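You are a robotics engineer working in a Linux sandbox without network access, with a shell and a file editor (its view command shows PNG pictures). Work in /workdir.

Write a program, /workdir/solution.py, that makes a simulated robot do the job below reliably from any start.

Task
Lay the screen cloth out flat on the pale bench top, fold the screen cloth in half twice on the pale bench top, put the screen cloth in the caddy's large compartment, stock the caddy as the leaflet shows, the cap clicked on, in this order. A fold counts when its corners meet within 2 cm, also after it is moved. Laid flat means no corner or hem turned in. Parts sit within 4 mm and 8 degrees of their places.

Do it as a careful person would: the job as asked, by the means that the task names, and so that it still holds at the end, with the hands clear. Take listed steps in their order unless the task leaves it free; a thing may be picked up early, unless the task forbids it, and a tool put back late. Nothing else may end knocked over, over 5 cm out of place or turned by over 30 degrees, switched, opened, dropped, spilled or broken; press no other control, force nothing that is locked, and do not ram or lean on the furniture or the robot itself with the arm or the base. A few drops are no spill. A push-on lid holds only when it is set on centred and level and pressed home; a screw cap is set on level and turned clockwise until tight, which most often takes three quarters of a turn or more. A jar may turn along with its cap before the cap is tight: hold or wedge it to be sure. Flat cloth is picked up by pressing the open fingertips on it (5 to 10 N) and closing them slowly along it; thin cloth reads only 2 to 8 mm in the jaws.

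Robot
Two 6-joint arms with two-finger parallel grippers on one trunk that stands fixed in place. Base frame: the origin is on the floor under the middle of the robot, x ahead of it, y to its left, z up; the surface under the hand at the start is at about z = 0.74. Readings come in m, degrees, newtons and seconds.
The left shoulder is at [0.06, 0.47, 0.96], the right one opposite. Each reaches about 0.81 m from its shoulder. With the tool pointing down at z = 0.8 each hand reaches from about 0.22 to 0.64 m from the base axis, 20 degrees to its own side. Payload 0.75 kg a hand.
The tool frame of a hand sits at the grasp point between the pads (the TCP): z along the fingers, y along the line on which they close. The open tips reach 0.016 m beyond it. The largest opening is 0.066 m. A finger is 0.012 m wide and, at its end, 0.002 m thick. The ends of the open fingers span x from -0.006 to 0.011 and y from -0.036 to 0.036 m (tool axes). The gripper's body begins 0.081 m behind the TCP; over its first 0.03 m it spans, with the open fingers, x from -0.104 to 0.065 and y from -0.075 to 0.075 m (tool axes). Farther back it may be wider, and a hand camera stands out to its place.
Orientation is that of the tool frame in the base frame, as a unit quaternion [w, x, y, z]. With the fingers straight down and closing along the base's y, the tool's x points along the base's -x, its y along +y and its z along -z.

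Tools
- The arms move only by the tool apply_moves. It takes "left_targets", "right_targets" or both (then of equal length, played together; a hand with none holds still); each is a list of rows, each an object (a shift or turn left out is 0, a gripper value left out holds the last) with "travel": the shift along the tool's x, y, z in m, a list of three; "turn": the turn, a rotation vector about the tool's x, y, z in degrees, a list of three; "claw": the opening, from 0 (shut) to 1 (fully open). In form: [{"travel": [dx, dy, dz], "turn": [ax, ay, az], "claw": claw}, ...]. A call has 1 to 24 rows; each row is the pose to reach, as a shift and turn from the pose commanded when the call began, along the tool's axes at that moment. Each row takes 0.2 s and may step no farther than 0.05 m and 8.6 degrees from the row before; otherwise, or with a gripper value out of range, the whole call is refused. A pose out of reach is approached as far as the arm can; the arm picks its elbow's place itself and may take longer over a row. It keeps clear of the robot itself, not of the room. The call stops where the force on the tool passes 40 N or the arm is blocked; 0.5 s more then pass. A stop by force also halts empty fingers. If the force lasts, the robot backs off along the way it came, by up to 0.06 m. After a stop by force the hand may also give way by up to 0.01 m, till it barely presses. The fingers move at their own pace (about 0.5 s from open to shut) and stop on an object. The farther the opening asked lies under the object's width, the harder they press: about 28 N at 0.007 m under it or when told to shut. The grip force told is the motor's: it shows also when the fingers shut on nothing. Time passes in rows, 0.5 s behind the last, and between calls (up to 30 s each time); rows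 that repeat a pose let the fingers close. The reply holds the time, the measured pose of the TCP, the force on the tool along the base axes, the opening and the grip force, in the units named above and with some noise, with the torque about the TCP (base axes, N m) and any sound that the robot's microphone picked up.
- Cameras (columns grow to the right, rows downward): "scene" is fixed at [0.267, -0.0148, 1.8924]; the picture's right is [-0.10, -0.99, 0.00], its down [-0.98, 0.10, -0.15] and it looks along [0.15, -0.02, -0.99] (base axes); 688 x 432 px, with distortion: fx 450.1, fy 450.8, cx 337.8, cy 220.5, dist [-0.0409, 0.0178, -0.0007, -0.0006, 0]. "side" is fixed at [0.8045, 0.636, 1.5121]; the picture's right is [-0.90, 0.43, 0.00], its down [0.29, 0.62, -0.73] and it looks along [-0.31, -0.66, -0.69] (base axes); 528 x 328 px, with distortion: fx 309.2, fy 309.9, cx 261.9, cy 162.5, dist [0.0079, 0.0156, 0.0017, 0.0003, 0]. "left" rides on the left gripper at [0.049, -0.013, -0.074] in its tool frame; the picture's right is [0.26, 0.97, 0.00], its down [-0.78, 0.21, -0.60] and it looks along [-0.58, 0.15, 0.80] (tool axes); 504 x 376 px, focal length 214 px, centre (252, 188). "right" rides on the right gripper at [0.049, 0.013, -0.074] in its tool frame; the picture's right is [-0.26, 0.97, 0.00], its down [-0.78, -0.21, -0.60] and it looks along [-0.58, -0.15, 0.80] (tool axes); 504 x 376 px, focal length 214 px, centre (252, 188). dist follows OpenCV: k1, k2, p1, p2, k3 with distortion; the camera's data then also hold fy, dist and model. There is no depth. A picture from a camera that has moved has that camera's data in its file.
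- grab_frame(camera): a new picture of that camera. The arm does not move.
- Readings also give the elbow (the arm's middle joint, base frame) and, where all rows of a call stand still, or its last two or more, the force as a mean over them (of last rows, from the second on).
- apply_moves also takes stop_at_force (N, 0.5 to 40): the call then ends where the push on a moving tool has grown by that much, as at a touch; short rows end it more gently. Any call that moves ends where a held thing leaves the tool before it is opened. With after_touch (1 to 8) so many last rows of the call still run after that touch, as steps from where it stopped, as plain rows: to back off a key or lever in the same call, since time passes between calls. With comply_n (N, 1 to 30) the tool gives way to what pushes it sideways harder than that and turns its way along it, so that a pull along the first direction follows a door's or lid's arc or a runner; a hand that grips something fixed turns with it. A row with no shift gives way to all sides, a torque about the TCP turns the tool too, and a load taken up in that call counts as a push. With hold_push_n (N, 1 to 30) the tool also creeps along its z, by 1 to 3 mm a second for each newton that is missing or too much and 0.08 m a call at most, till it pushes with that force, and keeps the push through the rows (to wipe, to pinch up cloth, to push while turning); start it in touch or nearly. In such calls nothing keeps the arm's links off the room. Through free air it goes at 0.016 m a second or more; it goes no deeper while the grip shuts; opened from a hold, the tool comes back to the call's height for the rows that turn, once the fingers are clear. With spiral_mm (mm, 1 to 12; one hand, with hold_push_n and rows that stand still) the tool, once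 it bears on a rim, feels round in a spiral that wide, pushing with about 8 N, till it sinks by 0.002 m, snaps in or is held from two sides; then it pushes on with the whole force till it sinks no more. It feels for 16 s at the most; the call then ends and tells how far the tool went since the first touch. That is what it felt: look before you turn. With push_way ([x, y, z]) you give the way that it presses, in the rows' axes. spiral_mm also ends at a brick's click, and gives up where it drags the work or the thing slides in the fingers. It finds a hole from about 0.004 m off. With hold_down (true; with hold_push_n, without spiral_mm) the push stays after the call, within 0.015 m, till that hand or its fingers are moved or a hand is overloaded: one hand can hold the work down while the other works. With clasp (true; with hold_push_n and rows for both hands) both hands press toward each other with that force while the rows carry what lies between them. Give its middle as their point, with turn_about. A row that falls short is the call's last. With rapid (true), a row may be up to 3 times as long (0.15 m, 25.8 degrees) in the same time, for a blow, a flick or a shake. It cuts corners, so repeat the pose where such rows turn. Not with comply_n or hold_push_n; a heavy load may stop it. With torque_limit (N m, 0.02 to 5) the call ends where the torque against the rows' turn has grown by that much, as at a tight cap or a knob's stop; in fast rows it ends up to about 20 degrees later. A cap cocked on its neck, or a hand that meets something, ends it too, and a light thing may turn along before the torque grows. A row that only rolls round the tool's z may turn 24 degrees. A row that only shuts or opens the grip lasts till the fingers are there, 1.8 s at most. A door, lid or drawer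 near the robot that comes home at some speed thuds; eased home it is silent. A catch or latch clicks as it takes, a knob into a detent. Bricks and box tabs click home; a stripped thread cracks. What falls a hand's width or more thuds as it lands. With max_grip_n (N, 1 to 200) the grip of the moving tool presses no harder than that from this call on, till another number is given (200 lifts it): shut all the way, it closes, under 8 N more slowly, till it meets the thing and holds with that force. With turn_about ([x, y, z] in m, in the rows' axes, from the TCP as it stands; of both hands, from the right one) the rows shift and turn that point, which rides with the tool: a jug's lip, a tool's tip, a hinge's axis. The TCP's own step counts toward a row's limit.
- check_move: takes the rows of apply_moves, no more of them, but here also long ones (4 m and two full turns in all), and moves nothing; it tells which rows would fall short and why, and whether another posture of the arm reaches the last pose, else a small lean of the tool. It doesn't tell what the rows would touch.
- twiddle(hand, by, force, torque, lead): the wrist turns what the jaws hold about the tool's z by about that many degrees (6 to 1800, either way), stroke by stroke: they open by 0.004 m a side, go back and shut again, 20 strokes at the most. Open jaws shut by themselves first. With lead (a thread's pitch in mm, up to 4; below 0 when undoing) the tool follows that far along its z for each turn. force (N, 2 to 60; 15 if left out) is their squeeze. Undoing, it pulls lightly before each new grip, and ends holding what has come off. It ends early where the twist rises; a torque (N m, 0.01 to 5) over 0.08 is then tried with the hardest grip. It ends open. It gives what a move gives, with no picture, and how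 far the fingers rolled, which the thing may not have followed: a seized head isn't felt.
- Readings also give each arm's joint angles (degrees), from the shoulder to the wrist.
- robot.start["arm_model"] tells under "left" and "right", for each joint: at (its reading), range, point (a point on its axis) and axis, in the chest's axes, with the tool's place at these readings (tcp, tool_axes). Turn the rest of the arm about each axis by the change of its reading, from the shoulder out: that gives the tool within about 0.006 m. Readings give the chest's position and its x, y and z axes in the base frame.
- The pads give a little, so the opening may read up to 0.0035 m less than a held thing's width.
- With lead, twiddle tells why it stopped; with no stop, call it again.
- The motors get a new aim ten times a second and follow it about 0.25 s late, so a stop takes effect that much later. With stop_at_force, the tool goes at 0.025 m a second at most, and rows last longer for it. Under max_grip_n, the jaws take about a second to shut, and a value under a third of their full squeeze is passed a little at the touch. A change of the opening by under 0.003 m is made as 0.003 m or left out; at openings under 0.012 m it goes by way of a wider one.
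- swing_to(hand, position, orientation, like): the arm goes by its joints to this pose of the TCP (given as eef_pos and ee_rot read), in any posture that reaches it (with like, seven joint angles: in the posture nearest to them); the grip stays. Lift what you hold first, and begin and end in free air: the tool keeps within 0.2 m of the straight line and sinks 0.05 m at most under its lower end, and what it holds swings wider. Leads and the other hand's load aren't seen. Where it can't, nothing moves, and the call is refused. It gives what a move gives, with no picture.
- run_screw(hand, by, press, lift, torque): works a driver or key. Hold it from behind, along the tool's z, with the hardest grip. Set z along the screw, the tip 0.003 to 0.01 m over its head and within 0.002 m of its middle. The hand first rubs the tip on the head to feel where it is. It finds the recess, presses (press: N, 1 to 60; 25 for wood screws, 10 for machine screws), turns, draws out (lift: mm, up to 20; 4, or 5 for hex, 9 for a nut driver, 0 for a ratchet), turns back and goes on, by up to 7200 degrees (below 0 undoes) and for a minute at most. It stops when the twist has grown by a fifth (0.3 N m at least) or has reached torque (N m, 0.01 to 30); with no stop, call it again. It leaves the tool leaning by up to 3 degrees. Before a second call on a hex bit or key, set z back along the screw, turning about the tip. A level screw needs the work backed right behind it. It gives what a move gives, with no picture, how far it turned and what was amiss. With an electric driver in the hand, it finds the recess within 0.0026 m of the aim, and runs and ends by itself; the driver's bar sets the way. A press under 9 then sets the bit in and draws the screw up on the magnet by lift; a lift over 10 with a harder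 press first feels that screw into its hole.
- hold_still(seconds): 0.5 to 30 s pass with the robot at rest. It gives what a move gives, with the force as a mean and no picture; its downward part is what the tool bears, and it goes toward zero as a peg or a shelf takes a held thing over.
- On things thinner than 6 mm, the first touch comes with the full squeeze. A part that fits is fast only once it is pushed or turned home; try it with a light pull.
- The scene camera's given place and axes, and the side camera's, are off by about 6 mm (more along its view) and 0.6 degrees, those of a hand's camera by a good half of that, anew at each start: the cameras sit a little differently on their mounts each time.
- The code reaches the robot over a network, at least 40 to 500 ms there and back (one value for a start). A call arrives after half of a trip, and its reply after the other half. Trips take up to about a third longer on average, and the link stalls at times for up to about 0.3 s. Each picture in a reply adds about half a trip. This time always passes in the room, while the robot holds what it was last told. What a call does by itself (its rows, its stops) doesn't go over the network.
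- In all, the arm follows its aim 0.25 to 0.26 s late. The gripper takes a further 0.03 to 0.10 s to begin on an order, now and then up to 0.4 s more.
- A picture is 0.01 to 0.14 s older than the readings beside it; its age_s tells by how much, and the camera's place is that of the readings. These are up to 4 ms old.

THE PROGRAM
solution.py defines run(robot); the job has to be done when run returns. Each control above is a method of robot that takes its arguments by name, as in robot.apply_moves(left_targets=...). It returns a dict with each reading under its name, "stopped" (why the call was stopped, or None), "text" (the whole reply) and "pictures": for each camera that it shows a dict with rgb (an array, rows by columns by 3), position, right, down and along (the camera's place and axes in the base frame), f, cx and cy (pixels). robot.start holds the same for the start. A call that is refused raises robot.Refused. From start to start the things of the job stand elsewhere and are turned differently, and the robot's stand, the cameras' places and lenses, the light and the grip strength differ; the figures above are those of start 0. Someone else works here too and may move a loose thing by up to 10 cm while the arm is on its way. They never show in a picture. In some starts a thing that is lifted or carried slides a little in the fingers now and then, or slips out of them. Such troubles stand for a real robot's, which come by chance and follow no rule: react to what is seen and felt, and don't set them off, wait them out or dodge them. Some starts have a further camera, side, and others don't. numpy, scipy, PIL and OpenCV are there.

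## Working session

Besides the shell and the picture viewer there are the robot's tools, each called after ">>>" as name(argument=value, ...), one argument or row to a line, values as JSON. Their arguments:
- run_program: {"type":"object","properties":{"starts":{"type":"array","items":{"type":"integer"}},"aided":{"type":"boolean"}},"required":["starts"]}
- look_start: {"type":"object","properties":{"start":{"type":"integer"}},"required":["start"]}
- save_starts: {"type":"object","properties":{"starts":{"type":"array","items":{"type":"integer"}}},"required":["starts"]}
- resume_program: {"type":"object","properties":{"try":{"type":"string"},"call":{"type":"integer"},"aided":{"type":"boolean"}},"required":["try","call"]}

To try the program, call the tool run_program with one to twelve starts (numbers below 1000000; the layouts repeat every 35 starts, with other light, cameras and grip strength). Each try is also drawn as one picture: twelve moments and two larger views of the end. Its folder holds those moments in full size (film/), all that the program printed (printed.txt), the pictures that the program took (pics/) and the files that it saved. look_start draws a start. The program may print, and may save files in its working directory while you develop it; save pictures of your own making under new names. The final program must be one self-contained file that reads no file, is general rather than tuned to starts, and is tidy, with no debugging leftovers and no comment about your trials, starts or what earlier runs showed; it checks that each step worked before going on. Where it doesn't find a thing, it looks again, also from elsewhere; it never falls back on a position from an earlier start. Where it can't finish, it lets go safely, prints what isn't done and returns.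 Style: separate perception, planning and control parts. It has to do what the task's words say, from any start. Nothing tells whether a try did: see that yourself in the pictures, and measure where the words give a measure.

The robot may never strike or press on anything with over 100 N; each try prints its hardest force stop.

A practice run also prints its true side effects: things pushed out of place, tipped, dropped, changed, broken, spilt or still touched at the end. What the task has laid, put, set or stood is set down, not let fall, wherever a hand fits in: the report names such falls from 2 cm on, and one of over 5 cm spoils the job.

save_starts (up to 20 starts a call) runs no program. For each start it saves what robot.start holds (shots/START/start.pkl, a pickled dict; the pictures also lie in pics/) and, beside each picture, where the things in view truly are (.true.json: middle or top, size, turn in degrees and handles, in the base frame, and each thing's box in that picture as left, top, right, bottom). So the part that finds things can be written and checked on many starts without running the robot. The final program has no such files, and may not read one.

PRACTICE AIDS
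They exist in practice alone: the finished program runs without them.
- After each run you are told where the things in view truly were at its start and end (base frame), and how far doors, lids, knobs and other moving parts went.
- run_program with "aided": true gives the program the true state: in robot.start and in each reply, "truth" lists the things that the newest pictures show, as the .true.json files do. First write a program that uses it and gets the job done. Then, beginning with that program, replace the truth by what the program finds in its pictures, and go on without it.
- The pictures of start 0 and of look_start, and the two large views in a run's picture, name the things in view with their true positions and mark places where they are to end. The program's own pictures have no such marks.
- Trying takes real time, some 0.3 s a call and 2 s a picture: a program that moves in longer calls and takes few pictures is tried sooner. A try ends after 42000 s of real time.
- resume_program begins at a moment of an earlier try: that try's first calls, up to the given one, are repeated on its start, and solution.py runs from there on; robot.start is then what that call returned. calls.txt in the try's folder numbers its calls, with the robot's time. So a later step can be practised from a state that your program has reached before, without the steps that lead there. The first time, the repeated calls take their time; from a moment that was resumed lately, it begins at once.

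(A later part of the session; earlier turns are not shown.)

```bash
cd /workdir; cat src/52_part_skills.py src/62_part_jobs.py
```

```text
# ======================================================================================
# Control: taking, carrying and seating parts
# ======================================================================================

PART_GRIP = 16                    # N: enough to carry and seat a part, and gentle on the cap and the bulb
NUDGES = [(0, 0), (-1.5, 0), (0, 1.5), (1.5, 0), (0, -1.5),      # mm away from the shoulder and across, to find a hole
          (-2.5, 2.5), (2.5, 2.5), (-2.5, -2.5), (2.5, -2.5)]
SEEMS_AHEAD = {BOTTLE: 0, CAP: -1.2, BRUSH: 1.1, TUBE: 0.3, BULB: 1.6}      # mm by which a held part's foot seems too far off


class Handler:
    """One hand's work on one part, from the first look to letting go."""

    def __init__(self, rig, bench, part, plan):
        self.rig, self.bench, self.part, self.plan = rig, bench, part, plan
        self.side, self.arm = plan.side, rig.arms[plan.side]
        self.grip = self.held = self.view = None          # the part is at self.held with the hand at self.grip
        self.crispest = 0.5                               # how clearly it has shown there at best

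    def pose_for(self, foot):
        return pose_to_put(self.grip, self.held, Sighting(self.part, foot, UP), self.plan.put_yaw)

    @property
    def foot(self):
        return self.held.carried(self.grip, self.arm.pose).foot

    def check_hold(self):
        if self.arm.width < self.part.grip_width * 0.6 or "left the" in (self.rig.reply["stopped"] or ""):
            self.held = None
            raise Mishap(f"the {self.part.name} is not in the fingers")

    def go(self, path):
        stopped = self.rig.play({self.side: path})["stopped"]
        self.check_hold()
        if stopped or length(self.arm.pose.tip - self.arm.goal.tip) > 0.025:
            self.rig.resume(self.side)
            raise Mishap(f"the hand fell short: {stopped}")

    def go_to(self, pose, speed=0.08):
        self.go(straight(self.arm.goal, pose, speed))

    def take(self):
        """Look once more from close by, then grip the part."""
        rig, plan, expected = self.rig, self.plan, self.bench.loose[self.part]
        rig.fetch(self.side, drawn_back(grasp_pose(expected, plan.take_yaw, plan.lean)), FULL_OPENING)
        seen = self.bench.update_from_hand(rig.look(self.side), self.part)
        log('take', self.part.name, plan.side, plan.lean, plan.take_yaw, plan.put_yaw, 'seen', seen and (mm(seen.foot), round(seen.tilt), round(float(seen.score), 2)), true_part(rig, self.part))  #D
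        if seen is None:
            del self.bench.loose[self.part]
            raise Mishap(f"the {self.part.name} is not where it was")
        if length(seen.middle - expected.middle) > 0.012 or seen.axis @ expected.axis < 0.96:
            raise Mishap(f"the {self.part.name} has moved")
        pose = grasp_pose(seen, plan.take_yaw, plan.lean)
        if rig.move(self.side, drawn_back(pose), pose, speed=0.12, opening=wide_opening(self.part))["stopped"]:
            raise Mishap(f"the hand met something on its way to the {self.part.name}")
        rig.settle(self.side)
        if length(self.arm.pose.tip - pose.tip) > 0.004:
            raise Mishap(f"the hand does not get to the {self.part.name}")
        across = self.arm.pose.axes[:, 1]
        self.grip, self.held = self.arm.pose, replace(seen, foot=seen.foot + across * ((self.arm.pose.place - seen.middle) @ across))
        rig.grip({self.side: 0.0}, rows=1, max_grip_n=PART_GRIP)
        log('gripped', self.arm.width, true_part(rig, self.part))  #D
        self.check_hold()
        del self.bench.loose[self.part]

    def lift(self):
        """Raise the part to carrying height, upright."""
        if self.held.standing:
            self.go_to(self.arm.goal.shifted(UP * (CARRY_Z - self.held.foot[2])))
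        else:
            self.go(self.checked(raising_path(self.arm.errors, self.grip, self.held, self.bench.solids())))
        self.inspect()
        if self.foot[2] < CARRY_Z - 0.006:
            self.go_to(self.arm.goal.shifted(UP * (CARRY_Z - self.foot[2])))
            self.inspect()

    def checked(self, path):
        if path is None:
            raise Mishap(f"there is no way to carry the {self.part.name}")
        return path

    def inspect(self):
        """See how the part sits in the fingers now, and give the picture without it."""
        self.view, hand = self.rig.look(self.side), self.arm.pose
        guess = self.held.carried(self.grip, hand)
        keep(self.view, 'held', self)  #D
        seen = fit_held(self.view, guess, hand)
        log('inspect', 'shift', mm(hand.local(seen.foot) - hand.local(guess.foot)), 'tilt %.1f' % seen.tilt, 'score %.2f' % seen.score, 'foot', mm(seen.foot), 'w', self.arm.width, true_part(self.rig, self.part))  #D
        shot(self.view, 'held', seen.pieces())  #D
        if seen.score < 0.8 * self.crispest:
            raise Mishap(f"the {self.part.name} sits badly in the fingers")
        self.grip, self.held, self.crispest = hand, seen, max(seen.score, self.crispest)
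        return hide(self.view, seen, margin=4)

    def carry(self, pose):
        hand = self.arm.goal
        self.go(self.checked(carry_path(self.arm.errors, hand, self.held.carried(self.grip, hand), pose, self.bench.solids())))

    def lower(self, deepest):
        """Go down by small steps till the hand lags behind because the part bears on something."""
        for _ in range(int(deepest / 0.003)):
            if self.arm.pose.tip[2] - self.arm.goal.tip[2] > 0.0015:
                break
            self.go_to(self.arm.goal.shifted(-UP * 0.003), speed=0.02)

    def let_go(self):
        self.rig.grip({self.side: narrow_opening(self.part)}, rows=3)
        self.held = None
        self.rig.withdraw(self.side)

    def set_down(self, foot):
        """Stand the part on the bench, and see that it stays up."""
        self.carry(self.pose_for(at_height(foot, CARRY_Z)))
        self.inspect()
        self.go_to(self.pose_for(foot + UP * 0.016))
        self.inspect()
        self.rig.ease_down(self.side, self.pose_for(foot + UP * 0.004))
        self.go_to(self.pose_for(foot - UP * 0.002), speed=0.02)
        self.lower(0.012)
        log('down', mm(self.arm.pose.tip - self.arm.goal.tip), self.arm.force, true_part(self.rig, self.part))  #D
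        self.bench.loose[self.part] = resting(self.part, foot, foot[2])
        self.let_go()
        self.bench.update_from_hand(self.rig.look(self.side), self.part)
        log('set', mm(foot), true_part(self.rig, self.part))  #D

    def stand_up(self):
        self.lift()
        self.set_down(self.plan.goal.foot)

    def lay_down(self):
        """Take a lying part to where it can be stood up."""
        pose = grasp_pose(self.plan.goal, self.plan.put_yaw, self.plan.lean)
        self.go_to(self.arm.goal.shifted(UP * 0.045))
        self.carry(pose.shifted(UP * 0.045))
        self.go_to(pose, speed=0.05)
        self.bench.loose[self.part] = self.plan.goal
        self.let_go()

    def find_socket(self):
        """Bring the part beside its socket and see where the middle of its rim is."""
        bench = self.bench
        above = self.pose_for(at_height(bench.seat(self.part).foot, OVER_CADDY_Z))
        self.carry(peeping_pose(self.arm.errors, bench, self.grip, self.held, self.view, above, bench.solids()))
        view = bench.without_seated(self.inspect())
        caddy, shine = fit_sockets(view, bench.caddy, self.part, [part for part in SOCKETS if part not in bench.seated])
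        log('socket', mm(caddy.middle - bench.caddy.middle), 'shine %.2f' % shine, 'share %.2f' % rim_in_view(view, caddy, self.part).mean(), mm(caddy.place(SOCKETS[self.part][0])))  #D
        shot(view, 'socket', [(rim_points(caddy, self.part), None)])  #D
        if shine < 0.1:
            raise Mishap(f"the socket of the {self.part.name} cannot be seen")
        bench.note_caddy(caddy)
        return rim_points(caddy, self.part).mean(0)

    def find_collar(self):
        """Bring the cap over the bottle and see where the middle of the bottle's collar is."""
        bottle = self.bench.seat(BOTTLE)
        beside = bottle.at(BOTTLE.height + 0.016) + 0.06 * unit(at_height(self.foot - bottle.foot, 0))
        if self.foot[2] < bottle.at(COLLAR)[2]:
            self.carry(self.pose_for(at_height(beside, OVER_CADDY_Z + 0.04)))
            self.go_to(self.pose_for(beside))
        self.go_to(self.pose_for(bottle.at(BOTTLE.height + 0.016)))
        seen = fit_seated(self.inspect(), bottle, CADDY.top)
        log('bottle', mm(seen.at(COLLAR)), '%.2f tilt %.1f' % (seen.score, seen.tilt), true_part(self.rig, BOTTLE))  #D
        shot(self.view, 'bottle', seen.pieces())  #D
        if seen.score < 0.4:
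            raise Mishap(f"the {BOTTLE.name} cannot be seen in its socket")
        self.go_to(self.pose_for(seen.at(BOTTLE.height + 0.008)))
        return seen.at(COLLAR)

    def gets_down(self, rim, depth):
        """Lower the part's foot so far below a rim; False if the hand lags behind."""
        self.go_to(self.pose_for(rim - UP * depth), speed=0.03)
        log('sunk', depth, mm(self.foot - rim), self.arm.force, true_part(self.rig, self.part))  #D
        return self.foot[2] < rim[2] - depth + min(depth / 2, 0.006)

    def sink(self, find_hole, depths):
        """Lower the part's foot into a hole by stages, trying round about if it bears on the rim."""
        for nudge in NUDGES:
            hole = find_hole()
            aim = hole + rot_z(heading(hole - SHOULDER[self.side])) @ at_height(nudge, 0) / 1000
            aim[:2] += (1.5 * self.arm.goal.axes[:2, 2] + SEEMS_AHEAD[self.part] * direction(self.plan.put_yaw)) / 1000
            self.go_to(self.pose_for(aim + UP * 0.015))
            self.inspect()
            self.rig.ease_down(self.side, self.pose_for(aim + UP * 0.0025), tolerance=0.001)
            log('aim', mm(aim - hole)); log('above', mm(self.foot - hole), true_part(self.rig, self.part))  #D
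            if all(self.gets_down(aim, depth) for depth in depths):
                return
            self.go_to(self.pose_for(aim + UP * 0.022))
        raise Mishap(f"the {self.part.name} does not go in")

    def seat(self):
        """Stand the part in its socket."""
        self.lift()
        self.sink(self.find_socket, (0.009, 0.015, SOCKETS[self.part][1] - LINING + 0.001))
        self.let_go()

    def put_on_bottle(self):
        """Set the cap on the bottle's collar."""
        self.lift()
        self.sink(self.find_collar, [0.009])
        self.go_to(self.arm.goal.shifted(-UP * 0.003), speed=0.03)
        self.let_go()


def press_cap(rig, top):
    """Press on the top of the cap with the right hand's shut fingers; True if it clicks."""
    arm, radial = rig.arms["right"], heading(top - SHOULDER["right"])
    pose = reaching(arm.errors, top + at_height(0.005 * direction(radial), 0.0), radial, tilt=6)
    push = -UP - at_height(0.35 * direction(radial), 0)             # the soft arm gives outwards
    rig.fetch("right", pose.shifted(UP * 0.04), 0.0)
    rig.ease_down("right", pose.shifted(UP * 0.004))
    rig.move("right", pose, speed=0.02)
    idle = arm.force[2]
    for depth in np.arange(0.01, 0.085, 0.008):
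        stopped = rig.move("right", pose.shifted(push * depth), speed=0.03)["stopped"]
        log('press', round(depth, 3), mm(arm.pose.tip - pose.tip), arm.force, true_part(rig, CAP))  #D
        if stopped or "snap" in rig.heard or abs(arm.force[2] - idle) > 30 or length(arm.pose.tip - pose.tip) > 0.009:
            break
    rig.move("right", pose, pose.shifted(UP * 0.02), speed=0.05)
    rig.withdraw("right")
    return "snap" in rig.heard


# ======================================================================================
# The job: clearing room and stocking the caddy
# ======================================================================================

STOCKING_ORDER = (BOTTLE, CAP, BRUSH, TUBE, BULB)
SEARCH_POSES = [("left", 5, 0.33), ("left", 5, 0.5), ("left", 35, 0.5), ("left", 45, 0.34),
                ("right", 55, 0.4), ("right", 35, 0.5), ("right", 5, 0.42), ("right", -15, 0.3)]


def survey(rig, bench):
    """Look at the whole bench with the arms out of the way."""
    rig.stow(*SIDES)
    bench.update(rig.look("scene", 2))


def hand_views(rig, z=0.97):
    """Pictures of the bench from the hands' cameras, one at a time."""
    for side, azimuth, reach in SEARCH_POSES:
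        rig.fetch(side, polar_pose(side, azimuth, reach, z), FULL_OPENING)
        yield rig.look(side)


def find_bench(rig, scene):
    """The bench with the caddy and the tray on it; what the scene camera does not show, the hands' cameras look for."""
    bench, views = Bench(scene), hand_views(rig, 1.05)
    while not (bench.caddy and bench.tray):
        view = next(views, None)
        if view is None:
            raise Trouble("the caddy and the tray cannot both be found")
        bench.update_boxes(view, only_missing=True)
        survey(rig, bench)
    return bench


def search(rig, bench, part):
    """If it is not known where a part is, look for it from above and then with the hands' cameras."""
    if part not in bench.loose:
        survey(rig, bench)
    return part in bench.loose or any(bench.update_from_hand(view, part) for view in hand_views(rig))


def locate(rig, bench, part):
    if not search(rig, bench, part):
        raise Trouble(f"the {part.name} cannot be found")
    return bench.loose[part]


def handle(rig, bench, part, plan, finish):
    """Take a part and finish with it as told. After a mishap, stand it somewhere if it is still held."""
    handler = Handler(rig, bench, part, plan)
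    try:
        handler.take()
        finish(handler)
        return True
    except Mishap as mishap:
        log('MISHAP', mishap)  #D
        bench.failed[part].append(plan)
        rescue(handler)
        return False


def rescue(handler):
    """Stand a held part on a free spot close by; failing that, lower it where it is."""
    errors, part = handler.arm.errors, handler.part
    with suppress(Mishap):
        if handler.held and handler.view:
            here = handler.held.carried(handler.grip, handler.arm.goal).foot
            handler.go_to(handler.arm.goal.shifted(UP * max(OVER_CADDY_Z - here[2], 0.035 * (part is CAP))))
            for spot in free_spots(handler.bench, part, [], lambda spots: length(spots - here[:2])):
                for _, yaw in grasps(errors, spot, handler.plan.lean, narrow_opening(part), handler.bench.solids()):
                    handler.plan = replace(handler.plan, put_yaw=yaw)
                    if can_turn(errors, handler.arm.goal, handler.pose_for(at_height(spot.foot, CARRY_Z))):
                        return handler.set_down(spot.foot)
    with suppress(Mishap):
        if handler.held:
            log('rescue lowers')  #D
            handler.lower(handler.arm.pose.tip[2] - BENCH_Z)
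    handler.let_go()


def shift_part(rig, bench, part, keep_out, cost):
    """Bring a part to the cheapest free spot that a hand can reach; False if there is no way."""
    plan = plan_shift(rig.errors, bench, locate(rig, bench, part), keep_out, cost)
    if plan:
        handle(rig, bench, part, plan, Handler.stand_up if plan.goal.standing else Handler.lay_down)
    return plan is not None


def make_way(rig, bench, part, keep_out):
    """Move the nearest neighbour of a part that no hand can get at."""
    here = bench.loose[part].middle[:2]
    apart = {other: length(sighting.middle[:2] - here) for other, sighting in bench.loose.items() if other is not part}
    return any(shift_part(rig, bench, other, keep_out + [Solid(here, 0, radius=0.17)], lambda spots: length(spots - here))
               for other in sorted(apart, key=lambda other: (other is BRUSH, apart[other])) if apart[other] < 0.16)


def clear_room(rig, bench):
    """Stand the parts aside that are in the way of the work on the cloth. One that the cloth covers has to wait."""
    left_out, patience = [], {part: min(len(plans) + 2, 12) for part, plans in bench.failed.items()}
    for _ in range(12):
        survey(rig, bench)
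        in_way = [part for part in bench.in_the_way() if part not in left_out and len(bench.failed[part]) < patience[part]]
        if not in_way:
            break
        part = max(in_way, key=lambda part: bench.loose[part].middle[1])
        here, keep_out = bench.loose[part].middle[:2], [bench.work_area(0.09)]
        no_nearer = [Solid(here - [0, 1], 0, half=(1, 1.05))]
        if not (shift_part(rig, bench, part, keep_out, lambda spots: length(spots - here) - spots[:, 1])
                or shift_part(rig, bench, part, no_nearer, lambda spots: length(spots - SHOULDER["left"][:2]))):
            left_out.append(part)


def stock_part(rig, bench, part):
    """Put one part in its place, by way of the middle of the bench if the right hand cannot reach it."""
    relay = lambda spots: length(spots - [bench.corner[0] + 0.14, -0.06])
    for _ in range(12):
        survey(rig, bench)
        sighting, rig.heard = locate(rig, bench, part), ""
        if sighting.standing and length(sighting.foot - bench.seat(part).foot) < 0.007:
            return bench.seated.append(bench.loose.pop(part).part)
        plan = sighting.standing and plan_transfer(rig.errors["right"], bench, sighting, [bench.seat(part)], bench.failed[part])
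        if plan and plan.cost < 8:
            if handle(rig, bench, part, plan, Handler.put_on_bottle if part is CAP else Handler.seat):
                seen = bench.in_seat(rig.look("right"), part) or see_seated(rig, bench, part)
                if seen:
                    if part is CAP:
                        click_cap(rig, bench, seen)
                    return bench.seated.append(part)
        elif not shift_part(rig, bench, part, [], relay) and not make_way(rig, bench, part, []):
            raise Trouble(f"no hand can get at the {part.name}")
    raise Trouble(f"the {part.name} could not be put in its place")


def click_cap(rig, bench, cap):
    """Press on the cap right over the collar, which also sets it straight, until it is heard to click."""
    for _ in range(4):
        if "snap" in rig.heard or press_cap(rig, at_height(cap.foot, bench.seat(CAP).at(CAP.height)[2])):
            return
        cap = see_seated(rig, bench, CAP) or cap
    raise Trouble("the cap does not click on")


def see_seated(rig, bench, part):
    """The part, if it shows in its place from above, from one of three sides."""
    place = bench.seat(part).foot[:2]
    for turn in (0, -35, 35):
        yaw = heading(place - SHOULDER["right"][:2]) + turn
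        pose = reaching(rig.arms["right"].errors, at_height(place - 0.01 * direction(yaw), SAFE_Z), yaw)
        if pose:
            rig.fetch("right", pose, FULL_OPENING)
            if seen := bench.in_seat(rig.look("right"), part):
                return seen
    return None


def stock_caddy(rig, bench):
    """Put all the parts in their places, then see that they are all still there."""
    for _ in range(3):
        for part in STOCKING_ORDER:
            if part not in bench.seated:
                stock_part(rig, bench, part)
                log('STOCKED', part.name)  #D
        for part in STOCKING_ORDER[::-1]:
            under_cap = part is BOTTLE and CAP in bench.seated
            if not under_cap and not see_seated(rig, bench, part):
                bench.seated.remove(part)
        if len(bench.seated) == len(STOCKING_ORDER):
            return
    raise Trouble("the parts do not stay in their places")
```

```bash
cd /workdir; cat src/20_percept_base.py src/23_things_view.py
```

```text
# ======================================================================================
# Perception: colours and edges
# ======================================================================================

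def blur(image, sigma):
    return cv2.GaussianBlur(image.astype(np.float32, copy=False), (0, 0), sigma)


def disc(radius):
    size = 2 * max(int(round(radius)), 0) + 1
    return cv2.getStructuringElement(cv2.MORPH_ELLIPSE, (size, size))


def grow(mask, radius):
    return cv2.dilate(mask.astype(np.uint8), disc(radius)) > 0


def shrink(mask, radius):
    return cv2.erode(mask.astype(np.uint8), disc(radius)) > 0


def blobs(mask, smallest=1):
    """The connected parts of a mask, largest first."""
    count, labels, stats, _ = cv2.connectedComponentsWithStats(mask.astype(np.uint8))
    order = sorted(range(1, count), key=lambda i: -stats[i, cv2.CC_STAT_AREA])
    return [labels == i for i in order if stats[i, cv2.CC_STAT_AREA] >= smallest]


def log_colours(rgb, sigma):
    """log(red / green), log(green / blue) and log(green) of each pixel."""
    logs = np.log(blur(rgb, sigma) + 4)
    return np.dstack([logs[..., 0] - logs[..., 1], logs[..., 1] - logs[..., 2], logs[..., 1]])


def wood_colour(view):
    """The log colour of the bench top: the commonest pale, warm colour where the bench has to be."""
    places = view.on_plane(np.dstack(np.indices(view.rgb.shape[:2])[::-1])[::2, ::2])
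    values = log_colours(view.rgb, 1.0)[::2, ::2][(abs(places[..., :2] - [0.54, -0.12]) < [0.24, 0.54]).all(-1)]
    values = values[(values[:, 2] > np.log(90)) & (abs(values[:, 0] - 0.2) < 0.19) & (abs(values[:, 1] - 0.4) < 0.3)]
    if len(values) < 300:
        return np.array([0.18, 0.36, 5.05])
    counts, reds, blues = np.histogram2d(values[:, 0], values[:, 1], bins=[38, 30], range=[[0.01, 0.39], [0.1, 0.7]])
    i, j = np.unravel_index(blur(counts, 1.5).argmax(), counts.shape)
    near = (abs(values[:, 0] - reds[i] - 0.005) < 0.04) & (abs(values[:, 1] - blues[j] - 0.01) < 0.08)
    return np.median(values[near], axis=0)


def tints(view):
    """Log colours relative to the bench top, which takes out the light's and the camera's cast."""
    if "tints" not in view.cache:
        view.cache["tints"] = log_colours(view.rgb, 0.8) - wood_colour(view)
    return view.cache["tints"]


def wood_mask(view):
    tint = tints(view)
    mask = ((tint[..., 0] / 0.085) ** 2 + (tint[..., 1] / 0.17) ** 2 < 1) & (tint[..., 2] > -0.5)
    return grow(shrink(grow(mask, 1), 2), 1)


def find_edges(image, pixels, normals, reach):
    """Where the image rises most along each normal, within reach pixels, and by how much a pixel."""
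    steps = np.arange(-reach - 0.5, reach + 0.6, 0.5)
    slope = np.gradient(sample(image, pixels[:, None] + steps[:, None] * normals[:, None]), 0.5, axis=1)
    best = slope[:, 1:-1].argmax(1) + 1
    before, peak, after = (slope[np.arange(len(pixels)), best + k] for k in (-1, 0, 1))
    offset = steps[best] + 0.25 * np.clip((before - after) / (before - 2 * peak + after - 1e-9), -2, 2)
    return pixels + offset[:, None] * normals, np.where((peak >= before) & (peak >= after), peak, 0.0)


def normals_of(pixels, ahead):
    """Unit normals on the right-hand side of the steps from pixels to ahead, as the picture shows them."""
    along = unit(ahead - pixels)
    return np.stack([-along[..., 1], along[..., 0]], -1)


# ======================================================================================
# Perception: rigid things, found by drawing them into the picture where they fit best
# ======================================================================================

PALETTE = {     # tints, as tints() gives them
    "wood": [(0, 0, 0), (0.01, 0.02, -0.3)],
    "cloth": [(0.02, 0.5, -0.05), (0.02, 0.3, -0.05), (0.04, 0.55, -0.5)],
    "tray": [(-0.35, -0.09, -0.1), (-0.28, -0.13, 0.05), (-0.3, -0.05, -0.7)],
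    "grey": [(-0.15, -0.31, -0.4), (-0.12, -0.25, -0.52), (-0.17, -0.34, -1.0), (-0.11, -0.25, -1.2)],
    "white": [(-0.11, -0.24, 0.15), (-0.1, -0.2, -0.12)],
    "blue": [(-0.45, -0.42, -0.45), (-0.7, -0.52, -0.15), (-0.42, -0.45, 0.0), (-0.3, -0.39, 0.1)],
    "green": [(-0.6, 0.2, -0.12), (-0.45, 0.13, -0.05), (-0.36, 0.03, 0.08), (-0.55, 0.17, -0.6)],
    "red": [(0.88, -0.08, -1.0), (0.65, -0.08, -0.8)],
    "orange": [(0.12, 0.25, -0.5)],
    "dark": [(0.02, -0.14, -0.42), (0.02, -0.12, -0.8), (0.0, -0.15, -1.4)]}
TINT_WEIGHTS = np.array([1.0, 1.0, 0.3], np.float32)
CIRCLE = np.array([direction(angle) for angle in range(0, 360, 15)])


def colour_match(view, colour):
    """From 1 where a pixel has this colour to -1 where it has another; 0 where the fingers are in the way."""
    if "distances" not in view.cache:
        tint = tints(view).astype(np.float32)
        view.cache["distances"] = {name: np.min([length((tint - np.float32(shade)) * TINT_WEIGHTS) for shade in shades], 0)
                                   for name, shades in PALETTE.items()}
    if colour not in view.cache:
        distances = view.cache["distances"]
        other = np.min([distance for name, distance in distances.items() if name != colour], 0)
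        match = np.clip(2 * (other - distances[colour]) / (other + distances[colour] + 1e-6), -1, 1)
        view.cache[colour] = np.where(view.hidden, 0, match).astype(np.float32)
    return view.cache[colour]


def finger_mask(view, mount, opening):
    """The pixels that a hand's own fingers cover."""
    mask = np.zeros(view.rgb.shape[:2], np.uint8)
    for sign in (-1, 1):
        points = [[x, sign * y, 0.0148 - rise] for rise in (0, 0.03, 0.07)
                  for x in (-0.0011 - 0.18 * rise, 0.0087 + 0.21 * rise) for y in (opening / 2, opening / 2 + 0.0021 + 0.41 * rise)]
        cv2.fillConvexPoly(mask, cv2.convexHull(view.project(np.array(points), mount).astype(np.int32)), 1)
    return grow(mask, 3)


def drawing(view, pieces, zoom):
    """Convex pieces (points, colour) as the camera would see them: their numbers from 1 on, and the top left pixel."""
    outlines = [view.project(points).clip(-60, max(view.rgb.shape) + 60) for points, _ in pieces]
    low, high = np.floor(np.vstack(outlines).min(0)) - 1, np.vstack(outlines).max(0) + 2
    labels = np.zeros(((high - low)[::-1] * zoom).astype(int), np.uint8)
    for i in np.argsort([-length(points.mean(0) - view.pose.place) for points, _ in pieces]):
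        cv2.fillConvexPoly(labels, cv2.convexHull(((outlines[i] - low) * zoom * 16).astype(np.int32)), int(i) + 1, 8, 4)
    return labels, low


def agreement(view, pieces):
    """How many more pixels speak for the pieces than against them, and how many they cover."""
    size = np.ptp(view.project(np.vstack([points for points, _ in pieces])), axis=0).max()
    zoom = float(np.clip(200 / (size + 1), 0.4, 4).round(1))
    labels, low = drawing(view, pieces, zoom)
    window = np.array([[1 / zoom, 0, low[0]], [0, 1 / zoom, low[1]]])
    total = covered = 0.0
    for i, (_, colour) in enumerate(pieces):
        if colour:
            match = cv2.warpAffine(colour_match(view, colour), window, labels.shape[::-1],
                                   flags=cv2.INTER_LINEAR | cv2.WARP_INVERSE_MAP)[labels == i + 1]
            total, covered = total + match.sum(), covered + np.count_nonzero(match)
    return total / zoom ** 2, covered / zoom ** 2


def climb(score, start, steps, rounds=2):
    """The values near start for which the score is highest."""
    start, steps = np.array(start, float), np.array(steps, float)
    for scale in (1.0, 0.4)[:rounds]:
        simplex = scale * np.vstack([np.zeros(len(start)), np.eye(len(start))])
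        start = start + steps * minimize(lambda x: -score(start + steps * x), simplex[0], method="Nelder-Mead",
                                         options={"initial_simplex": simplex, "xatol": 0.04, "fatol": np.inf}).x
    return start


@dataclass(frozen=True)
class Part:
    """A part that is round about its axis. Bands are (height, radius, height, radius) in mm, and a colour."""
    name: str
    bands: tuple
    telltales: tuple              # the bands whose colours give it away
    grip_height: float
    grip_width: float
    crisp: float                  # how clearly its edges show at the least when it is in its place
    lying_tilt: float = 90.0
    leans: tuple = (0, 12, 22, 30, 38, 45, 52)          # the angles to its axis at which the fingers may come
    soft: tuple = ()              # the bands that give in a grip

    @property
    def height(self):
        return self.bands[-1][2] / 1000

    @property
    def profile(self):
        return np.array([band[:4] for band in self.bands]).reshape(-1, 2) / 1000

    @property
    def rings(self):
        """The heights and radii at which it ends, steps in or out, or changes colour."""
        rings = [self.bands[0][:2], self.bands[-1][2:4]]
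        for below, above in zip(self.bands, self.bands[1:]):
            if abs(below[3] - above[1]) > 0.9:
                rings += [below[2:4], above[:2]]
            elif below[4] != above[4]:
                rings.append(above[:2])
        return np.array(rings) / 1000


BOTTLE = Part("screen cleaner", ((0, 17.6, 23, 18, None), (23, 18, 76.6, 18, "blue"), (76.6, 18, 86, 18, "white"),
                                 (86, 18, 90.5, 14.2, "white"), (90.5, 11.2, 103, 11.2, "white"),
                                 (103, 6.6, 118, 6.5, "white")), (1, 4), 0.064, 0.036, 0.42)
CAP = Part("pump cap", ((0, 13, 31, 13, "blue"),), (0,), 0.022, 0.027, 0.64)
BRUSH = Part("dusting brush", ((0, 8, 12, 8, None), (12, 8, 64.3, 8, "orange"), (64.3, 8.3, 79.2, 8.3, None),
                               (79.2, 7.5, 104, 12, "dark"), (104, 12, 112, 8.6, "dark")), (1, 4), 0.058, 0.016, 0.5, 88,
             (38, 45, 52))
TUBE = Part("swab tube", ((0, 13, 34, 13, "white"), (34, 13, 74, 13, "green"), (74, 13, 78.7, 13, None),
                          (78.7, 13.4, 90, 13.4, "green")), (3,), 0.07, 0.027, 0.58)
BULB = Part("air bulb", ((0, 15, 18.4, 15, "red"), (18.4, 15, 33, 22.5, "red"), (33, 22.5, 46, 25, "red"),
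                         (46, 25, 62, 20.5, "red"), (62, 20.5, 78, 7.5, "red"), (78, 5.4, 122, 1.8, "dark")),
            (3,), 0.051, 0.05, 0.58, 78, soft=(1, 2, 3))
PARTS = (BOTTLE, CAP, BRUSH, TUBE, BULB)


@dataclass
class Sighting:
    """Where a part is. The score tells which share of its picture bears that out, less the share against."""
    part: Part
    foot: np.ndarray
    axis: np.ndarray
    score: float = 0.0

    def at(self, height):
        return self.foot + np.multiply.outer(height, self.axis)

    @property
    def middle(self):
        return self.at(self.part.height / 2)

    @property
    def tilt(self):
        return float(np.degrees(np.arccos(np.clip(self.axis[2], -1, 1))))

    @property
    def standing(self):
        return self.tilt < 45

    def carried(self, start, goal):
        """Where the part gets to as the hand that holds it goes from one pose to another."""
        return Sighting(self.part, goal.point(start.local(self.foot)), goal.axes @ start.axes.T @ self.axis)

    def balls(self):
        heights = np.linspace(0, self.part.height, 9)
        radii = np.interp(heights, *self.part.profile.T)
        return np.c_[self.at(np.clip(heights, radii, np.maximum(self.part.height - radii, radii))), radii]

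    def solids(self):
        if self.standing:
            return [Solid(self.foot[:2], self.at(high / 1000)[2], max(near, far) / 1000) for _, near, high, far, _ in self.part.bands]
        radius = self.part.profile[:, 1].max()
        return [Solid(self.middle[:2], self.middle[2] + radius, radius, (self.part.height / 2, 0), heading(self.axis))]

    def pieces(self):
        across = unit(np.cross(self.axis, [0.31, 0.83, 0.47]))
        circle = CIRCLE @ np.array([across, np.cross(self.axis, across)])
        rings = [self.at(height) + radius * circle for height, radius in self.part.profile]
        return [(np.vstack(rings[2 * i:2 * i + 2]), band[4]) for i, band in enumerate(self.part.bands)]

    def edges(self, eye):
        """Points on the edges that the part shows to an eye, and the ways in which the edges run there."""
        level = (eye - self.foot) @ self.axis
        towards = eye - self.at(level)
        frame = np.array([unit(towards), np.cross(self.axis, unit(towards))])
        spoke = lambda angle: np.stack([np.cos(angle), np.sin(angle)], -1) @ frame
        points, ways = [], []
        for (low, near), (high, far) in np.delete(self.part.profile.reshape(-1, 2, 2), self.part.soft, 0):
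            slope, heights = (far - near) / (high - low), np.arange(low + 0.001, high, 0.002)
            grazing = (near + slope * (level - low)) / length(towards)
            for angle in (np.arccos(grazing), -np.arccos(grazing)) if abs(grazing) < 1 else ():
                points.append(self.at(heights) + np.outer(near + slope * (heights - low), spoke(angle)))
                ways.append(np.tile(self.axis + slope * spoke(angle), (len(heights), 1)))
        for height, radius in self.part.rings:
            angles = np.arange(0, 2 * np.pi, 0.0015 / radius)
            points.append(self.at(height) + radius * spoke(angles))
            ways.append(spoke(angles + np.pi / 2))
        points, ways = np.vstack(points), np.vstack(ways)
        rays = points[:, None] + unit(eye - points)[:, None] * np.geomspace(0.001, 0.1, 12)[:, None] - self.foot
        heights = rays @ self.axis
        within = np.interp(heights, *self.part.profile.T, left=0, right=0) - length(rays - heights[..., None] * self.axis)
        shown = (within < 0.0002).all(1)
        return points[shown], ways[shown]

    def scored(self, view):
        total, covered = agreement(view, self.pieces())
        self.score = total / max(covered, 30)
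        return self


def resting(part, middle, floor, bearing=None):
    """A part with its middle over a place: standing, or lying with its top towards the bearing."""
    axis = UP if bearing is None else rot_z(bearing) @ rot_y(part.lying_tilt) @ UP
    lowest = (part.profile @ [axis[2], -length(axis[:2])]).min()
    return Sighting(part, at_height(middle[:2] - axis[:2] * part.height / 2, floor - lowest), axis)


def fit_resting(view, guess, floor):
    count = 2 if guess.standing else 3
    place = lambda x: resting(guess.part, x[:2], floor, *x[2:])
    best = climb(lambda x: agreement(view, place(x).pieces())[0], [*guess.middle[:2], heading(guess.axis)][:count],
                 [0.004, 0.004, 10][:count])
    return place(best).scored(view)


def shown_edges(view, sighting, above=0.0):
    """The pixels and normals of a part's edges in a picture, from some height up, and the weight of those not shown."""
    points, ways = sighting.edges(view.pose.place)
    pixels = view.project(points)
    shown = view.inside(pixels, 2) & (sample(view.hidden, pixels) == 0) & (points[:, 2] > above)
    return pixels[shown], normals_of(pixels[shown], view.project(points[shown] + 0.0005 * ways[shown])), 0.1 * (~shown).sum()


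def crispness(view, sighting, scale, above=0.0, fewest=10):
    """From 0 to 1: how clearly the picture has the part's edges, within scale pixels. Too few edges count as missing."""
    if ("logs", scale) not in view.cache:
        view.cache["logs", scale] = log_colours(view.rgb, 0.7 * scale) * np.float32([1.5, 1.5, 1.0])
    pixels, normals, unseen = shown_edges(view, sighting, above)
    if not len(pixels):
        return 0.0
    one, other = remap(view.cache["logs", scale], np.float32([pixels + scale * normals, pixels - scale * normals]))
    contrast = length(one - other)
    return float((contrast / (contrast + 0.15)).sum() / max(len(pixels) + unseen, fewest))


def fit_edges(view, moved, steps, starts, above=0.0):
    """The sighting, of all that moved gives for values of about the size of steps, whose edges and colours show best."""
    steps, fewest = np.array(steps), max(0.9 * len(shown_edges(view, moved(starts[0]), above)[0]), 10)
    merit = lambda x, scale: crispness(view, moved(x), scale, above, fewest) - 0.006 * np.log1p((x / steps) ** 2).sum()
    with_colour = lambda x, scale: merit(x, scale) + 0.2 * moved(x).scored(view).score
    starts = starts[:1] + [x for rank in (merit, with_colour) for x in sorted(starts[1:], key=lambda x: -rank(x, 3))[:3]]
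    fits = [climb(lambda x: merit(x, 1), climb(lambda x: merit(x, 3), start, steps, 1), steps / 2, 1) for start in starts]
    best = moved(max(fits, key=lambda x: with_colour(x, 1)))
    return replace(best, score=crispness(view, best, 1, above, fewest))


def fit_held(view, guess, hand, again=True):
    """A part between the pads: it may have slid, turned about the line on which they close, or tipped a little across it."""
    def moved(x):
        turn = turn_matrix(np.radians(x[3] * hand.axes[:, 1] + x[4] * np.cross(hand.axes[:, 1], guess.axis)))
        return Sighting(guess.part, hand.place + turn @ (guess.foot - hand.place + hand.axes @ x[:3]), turn @ guess.axis)

    slides = [np.r_[-slide / 1000 * UP @ hand.axes, turn, tip] for slide in (*range(0, 41, 4), -4, -8, -12, -16)
              for turn in (0, -5, 5, -11, 11, -18, 18, -27, 27) for tip in ([0] if slide > 5 or guess.part.soft else (0, -3.5, 3.5))]
    seen = fit_edges(view.unmasked(), moved, [0.002, 0.001, 0.002, 2, 0.7 if guess.part.soft else 1.5], slides)
    if again and length(seen.foot - guess.foot) > 0.006:
        return fit_held(view, seen, hand, again=False)
    return replace(seen, axis=guess.axis) if seen.axis @ guess.axis > np.cos(np.radians(3)) else seen


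def fit_seated(view, guess, above):
    """A part that should stand in its place, though maybe a little aslant or too high."""
    moved = lambda x: Sighting(guess.part, guess.foot + x[:3], unit(guess.axis + np.r_[np.radians(x[3:]), 0]))
    starts = [[x, y, 0, 0, 0] for x in (0, -0.004, 0.004) for y in (0, -0.004, 0.004)]
    return fit_edges(view, moved, [0.002, 0.002, 0.001, 1, 1], starts, above)


def guesses_at(view, part, floor_at):
    """Ways in which a part could stand or lie where one of its telltale colours shows."""
    for low, _, high, radius, colour in (part.bands[i] for i in part.telltales):
        least = 0.5 * (radius / 1000 * view.focal[0] / (view.pose.place[2] - BENCH_Z)) ** 2
        _, _, stats, centres = cv2.connectedComponentsWithStats((colour_match(view, colour) > 0.2).astype(np.uint8))
        sized = (stats[1:, cv2.CC_STAT_AREA] > least) & (stats[1:, cv2.CC_STAT_AREA] < 400 * least)
        for pixel, bearing in itertools.product(centres[1:][sized], [None, *range(0, 360, 30)]):
            band = resting(part, np.zeros(2), BENCH_Z, bearing).at((low + high) / 2000)
            middle = (view.on_plane(pixel, band[2]) - band)[:2]
            if floor_at(middle):
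                yield resting(part, middle, floor_at(middle), bearing)


def edges_tell(view, sighting, scale=2):
    """The crispness in a picture of a hand's camera; from afar it tells nothing either way."""
    return 0.5 if view.joints is None else crispness(view, sighting, scale)


def find_part(view, part, floor_at, expected):
    """The best fit of a part, standing or lying, wherever floor_at gives a floor for it; None if there is none."""
    guesses = sorted(guesses_at(view, part, floor_at), key=lambda guess: -guess.scored(view).score)
    best = [guess for guess in guesses if guess.standing][:3] + [guess for guess in guesses if not guess.standing][:3]
    fits = [fit_resting(view, guess, floor_at(guess.middle)) for guess in best + expected if floor_at(guess.middle)]
    merit = lambda fit: agreement(view, fit.pieces())[0] * fit.score * (1.0 if fit.standing else 0.75)
    fits = sorted((fit for fit in fits if fit.score > 0.1 and edges_tell(view, fit) > 0.38), key=lambda fit: merit(fit) * edges_tell(view, fit) ** 4)
    rivals = [fit for fit in fits if length(fit.middle - fits[-1].middle) < 0.012]      # a lying cap has a standing one's outline
    return max(rivals, key=lambda fit: merit(fit) * edges_tell(view, fit, 1) ** 8, default=None)


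def hide(view, sighting, margin=2):
    """The same picture with a part's pixels taken out of account."""
    labels, low = drawing(view, sighting.pieces(), 1)
    covered = cv2.warpAffine(labels, np.c_[np.eye(2), low], view.rgb.shape[1::-1], flags=cv2.INTER_NEAREST) > 0
    return view.without(grow(covered, margin))


def find_parts(view, floor_at, parts, known, least):
    """Sightings by part. What one part explains is not used for the next, for the cap is as blue as the label."""
    found = {}
    for part in parts:
        sighting = find_part(view, part, floor_at, [known[part]] if part in known else [])
        if sighting and (sighting.score > least or edges_tell(view, sighting) > 0.63):
            found[part] = sighting
            view = hide(view, sighting)
    return found


def fit_box(view, box, colour):
    """A box on the bench, moved and turned to where its colour is."""
    moved = lambda x: replace(box, middle=x[:2], yaw=x[2])
    pieces = lambda x: [(moved(x).corners(), colour)]
    best = climb(lambda x: agreement(view, pieces(x))[0], [*box.middle, box.yaw], [0.008, 0.008, 3])
    total, covered = agreement(view, pieces(best))
    return moved(best), total / max(covered, 1)


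def find_box(view, box, colour, floor_at):
    """The best fit of a box of known size anywhere on the bench; None if there is none."""
    grid, fits = Grid(np.array([0.15, -0.8]), np.array([0.8, 0.6]), 0.004), []
    match = remap(colour_match(view, colour), grid.pixels(view, box.top)) * (floor_at(grid.xy) > 0)
    for patch in blobs(shrink(grow(match > 0.1, 3), 5), smallest=box.half[0] * box.half[1] / grid.cell ** 2)[:3]:
        middle, _, angle = cv2.minAreaRect(grid.xy[patch].astype(np.float32))
        fits += [fit_box(view, replace(box, middle=np.array(middle), yaw=wrap(angle, 90) + turn), colour) for turn in (0, 90)]
    on_wood = lambda fit: sample(wood_mask(view), view.project(at_height(fit.border(0.025), BENCH_Z))).mean()
    merits = [score * on_wood(fit) for fit, score in fits]
    return fits[np.argmax(merits)][0] if max(merits, default=0) > 0.12 else None


def find_bench_corner(view):
    """The near left corner of the bench top."""
    grid = Grid(np.array([0.05, -0.4]), np.array([0.7, 0.75]), 0.002)
    wood = remap(wood_mask(view), grid.pixels(view))
    edge = lambda shares: int(np.cumsum(shares - 0.3).argmax())
    front = edge(wood[:, grid.xy[0, :, 1] < 0.3].mean(1))
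    left = grid.shape[1] - 1 - edge(wood[:front].mean(0)[::-1])
    return grid.xy[front, left]
```

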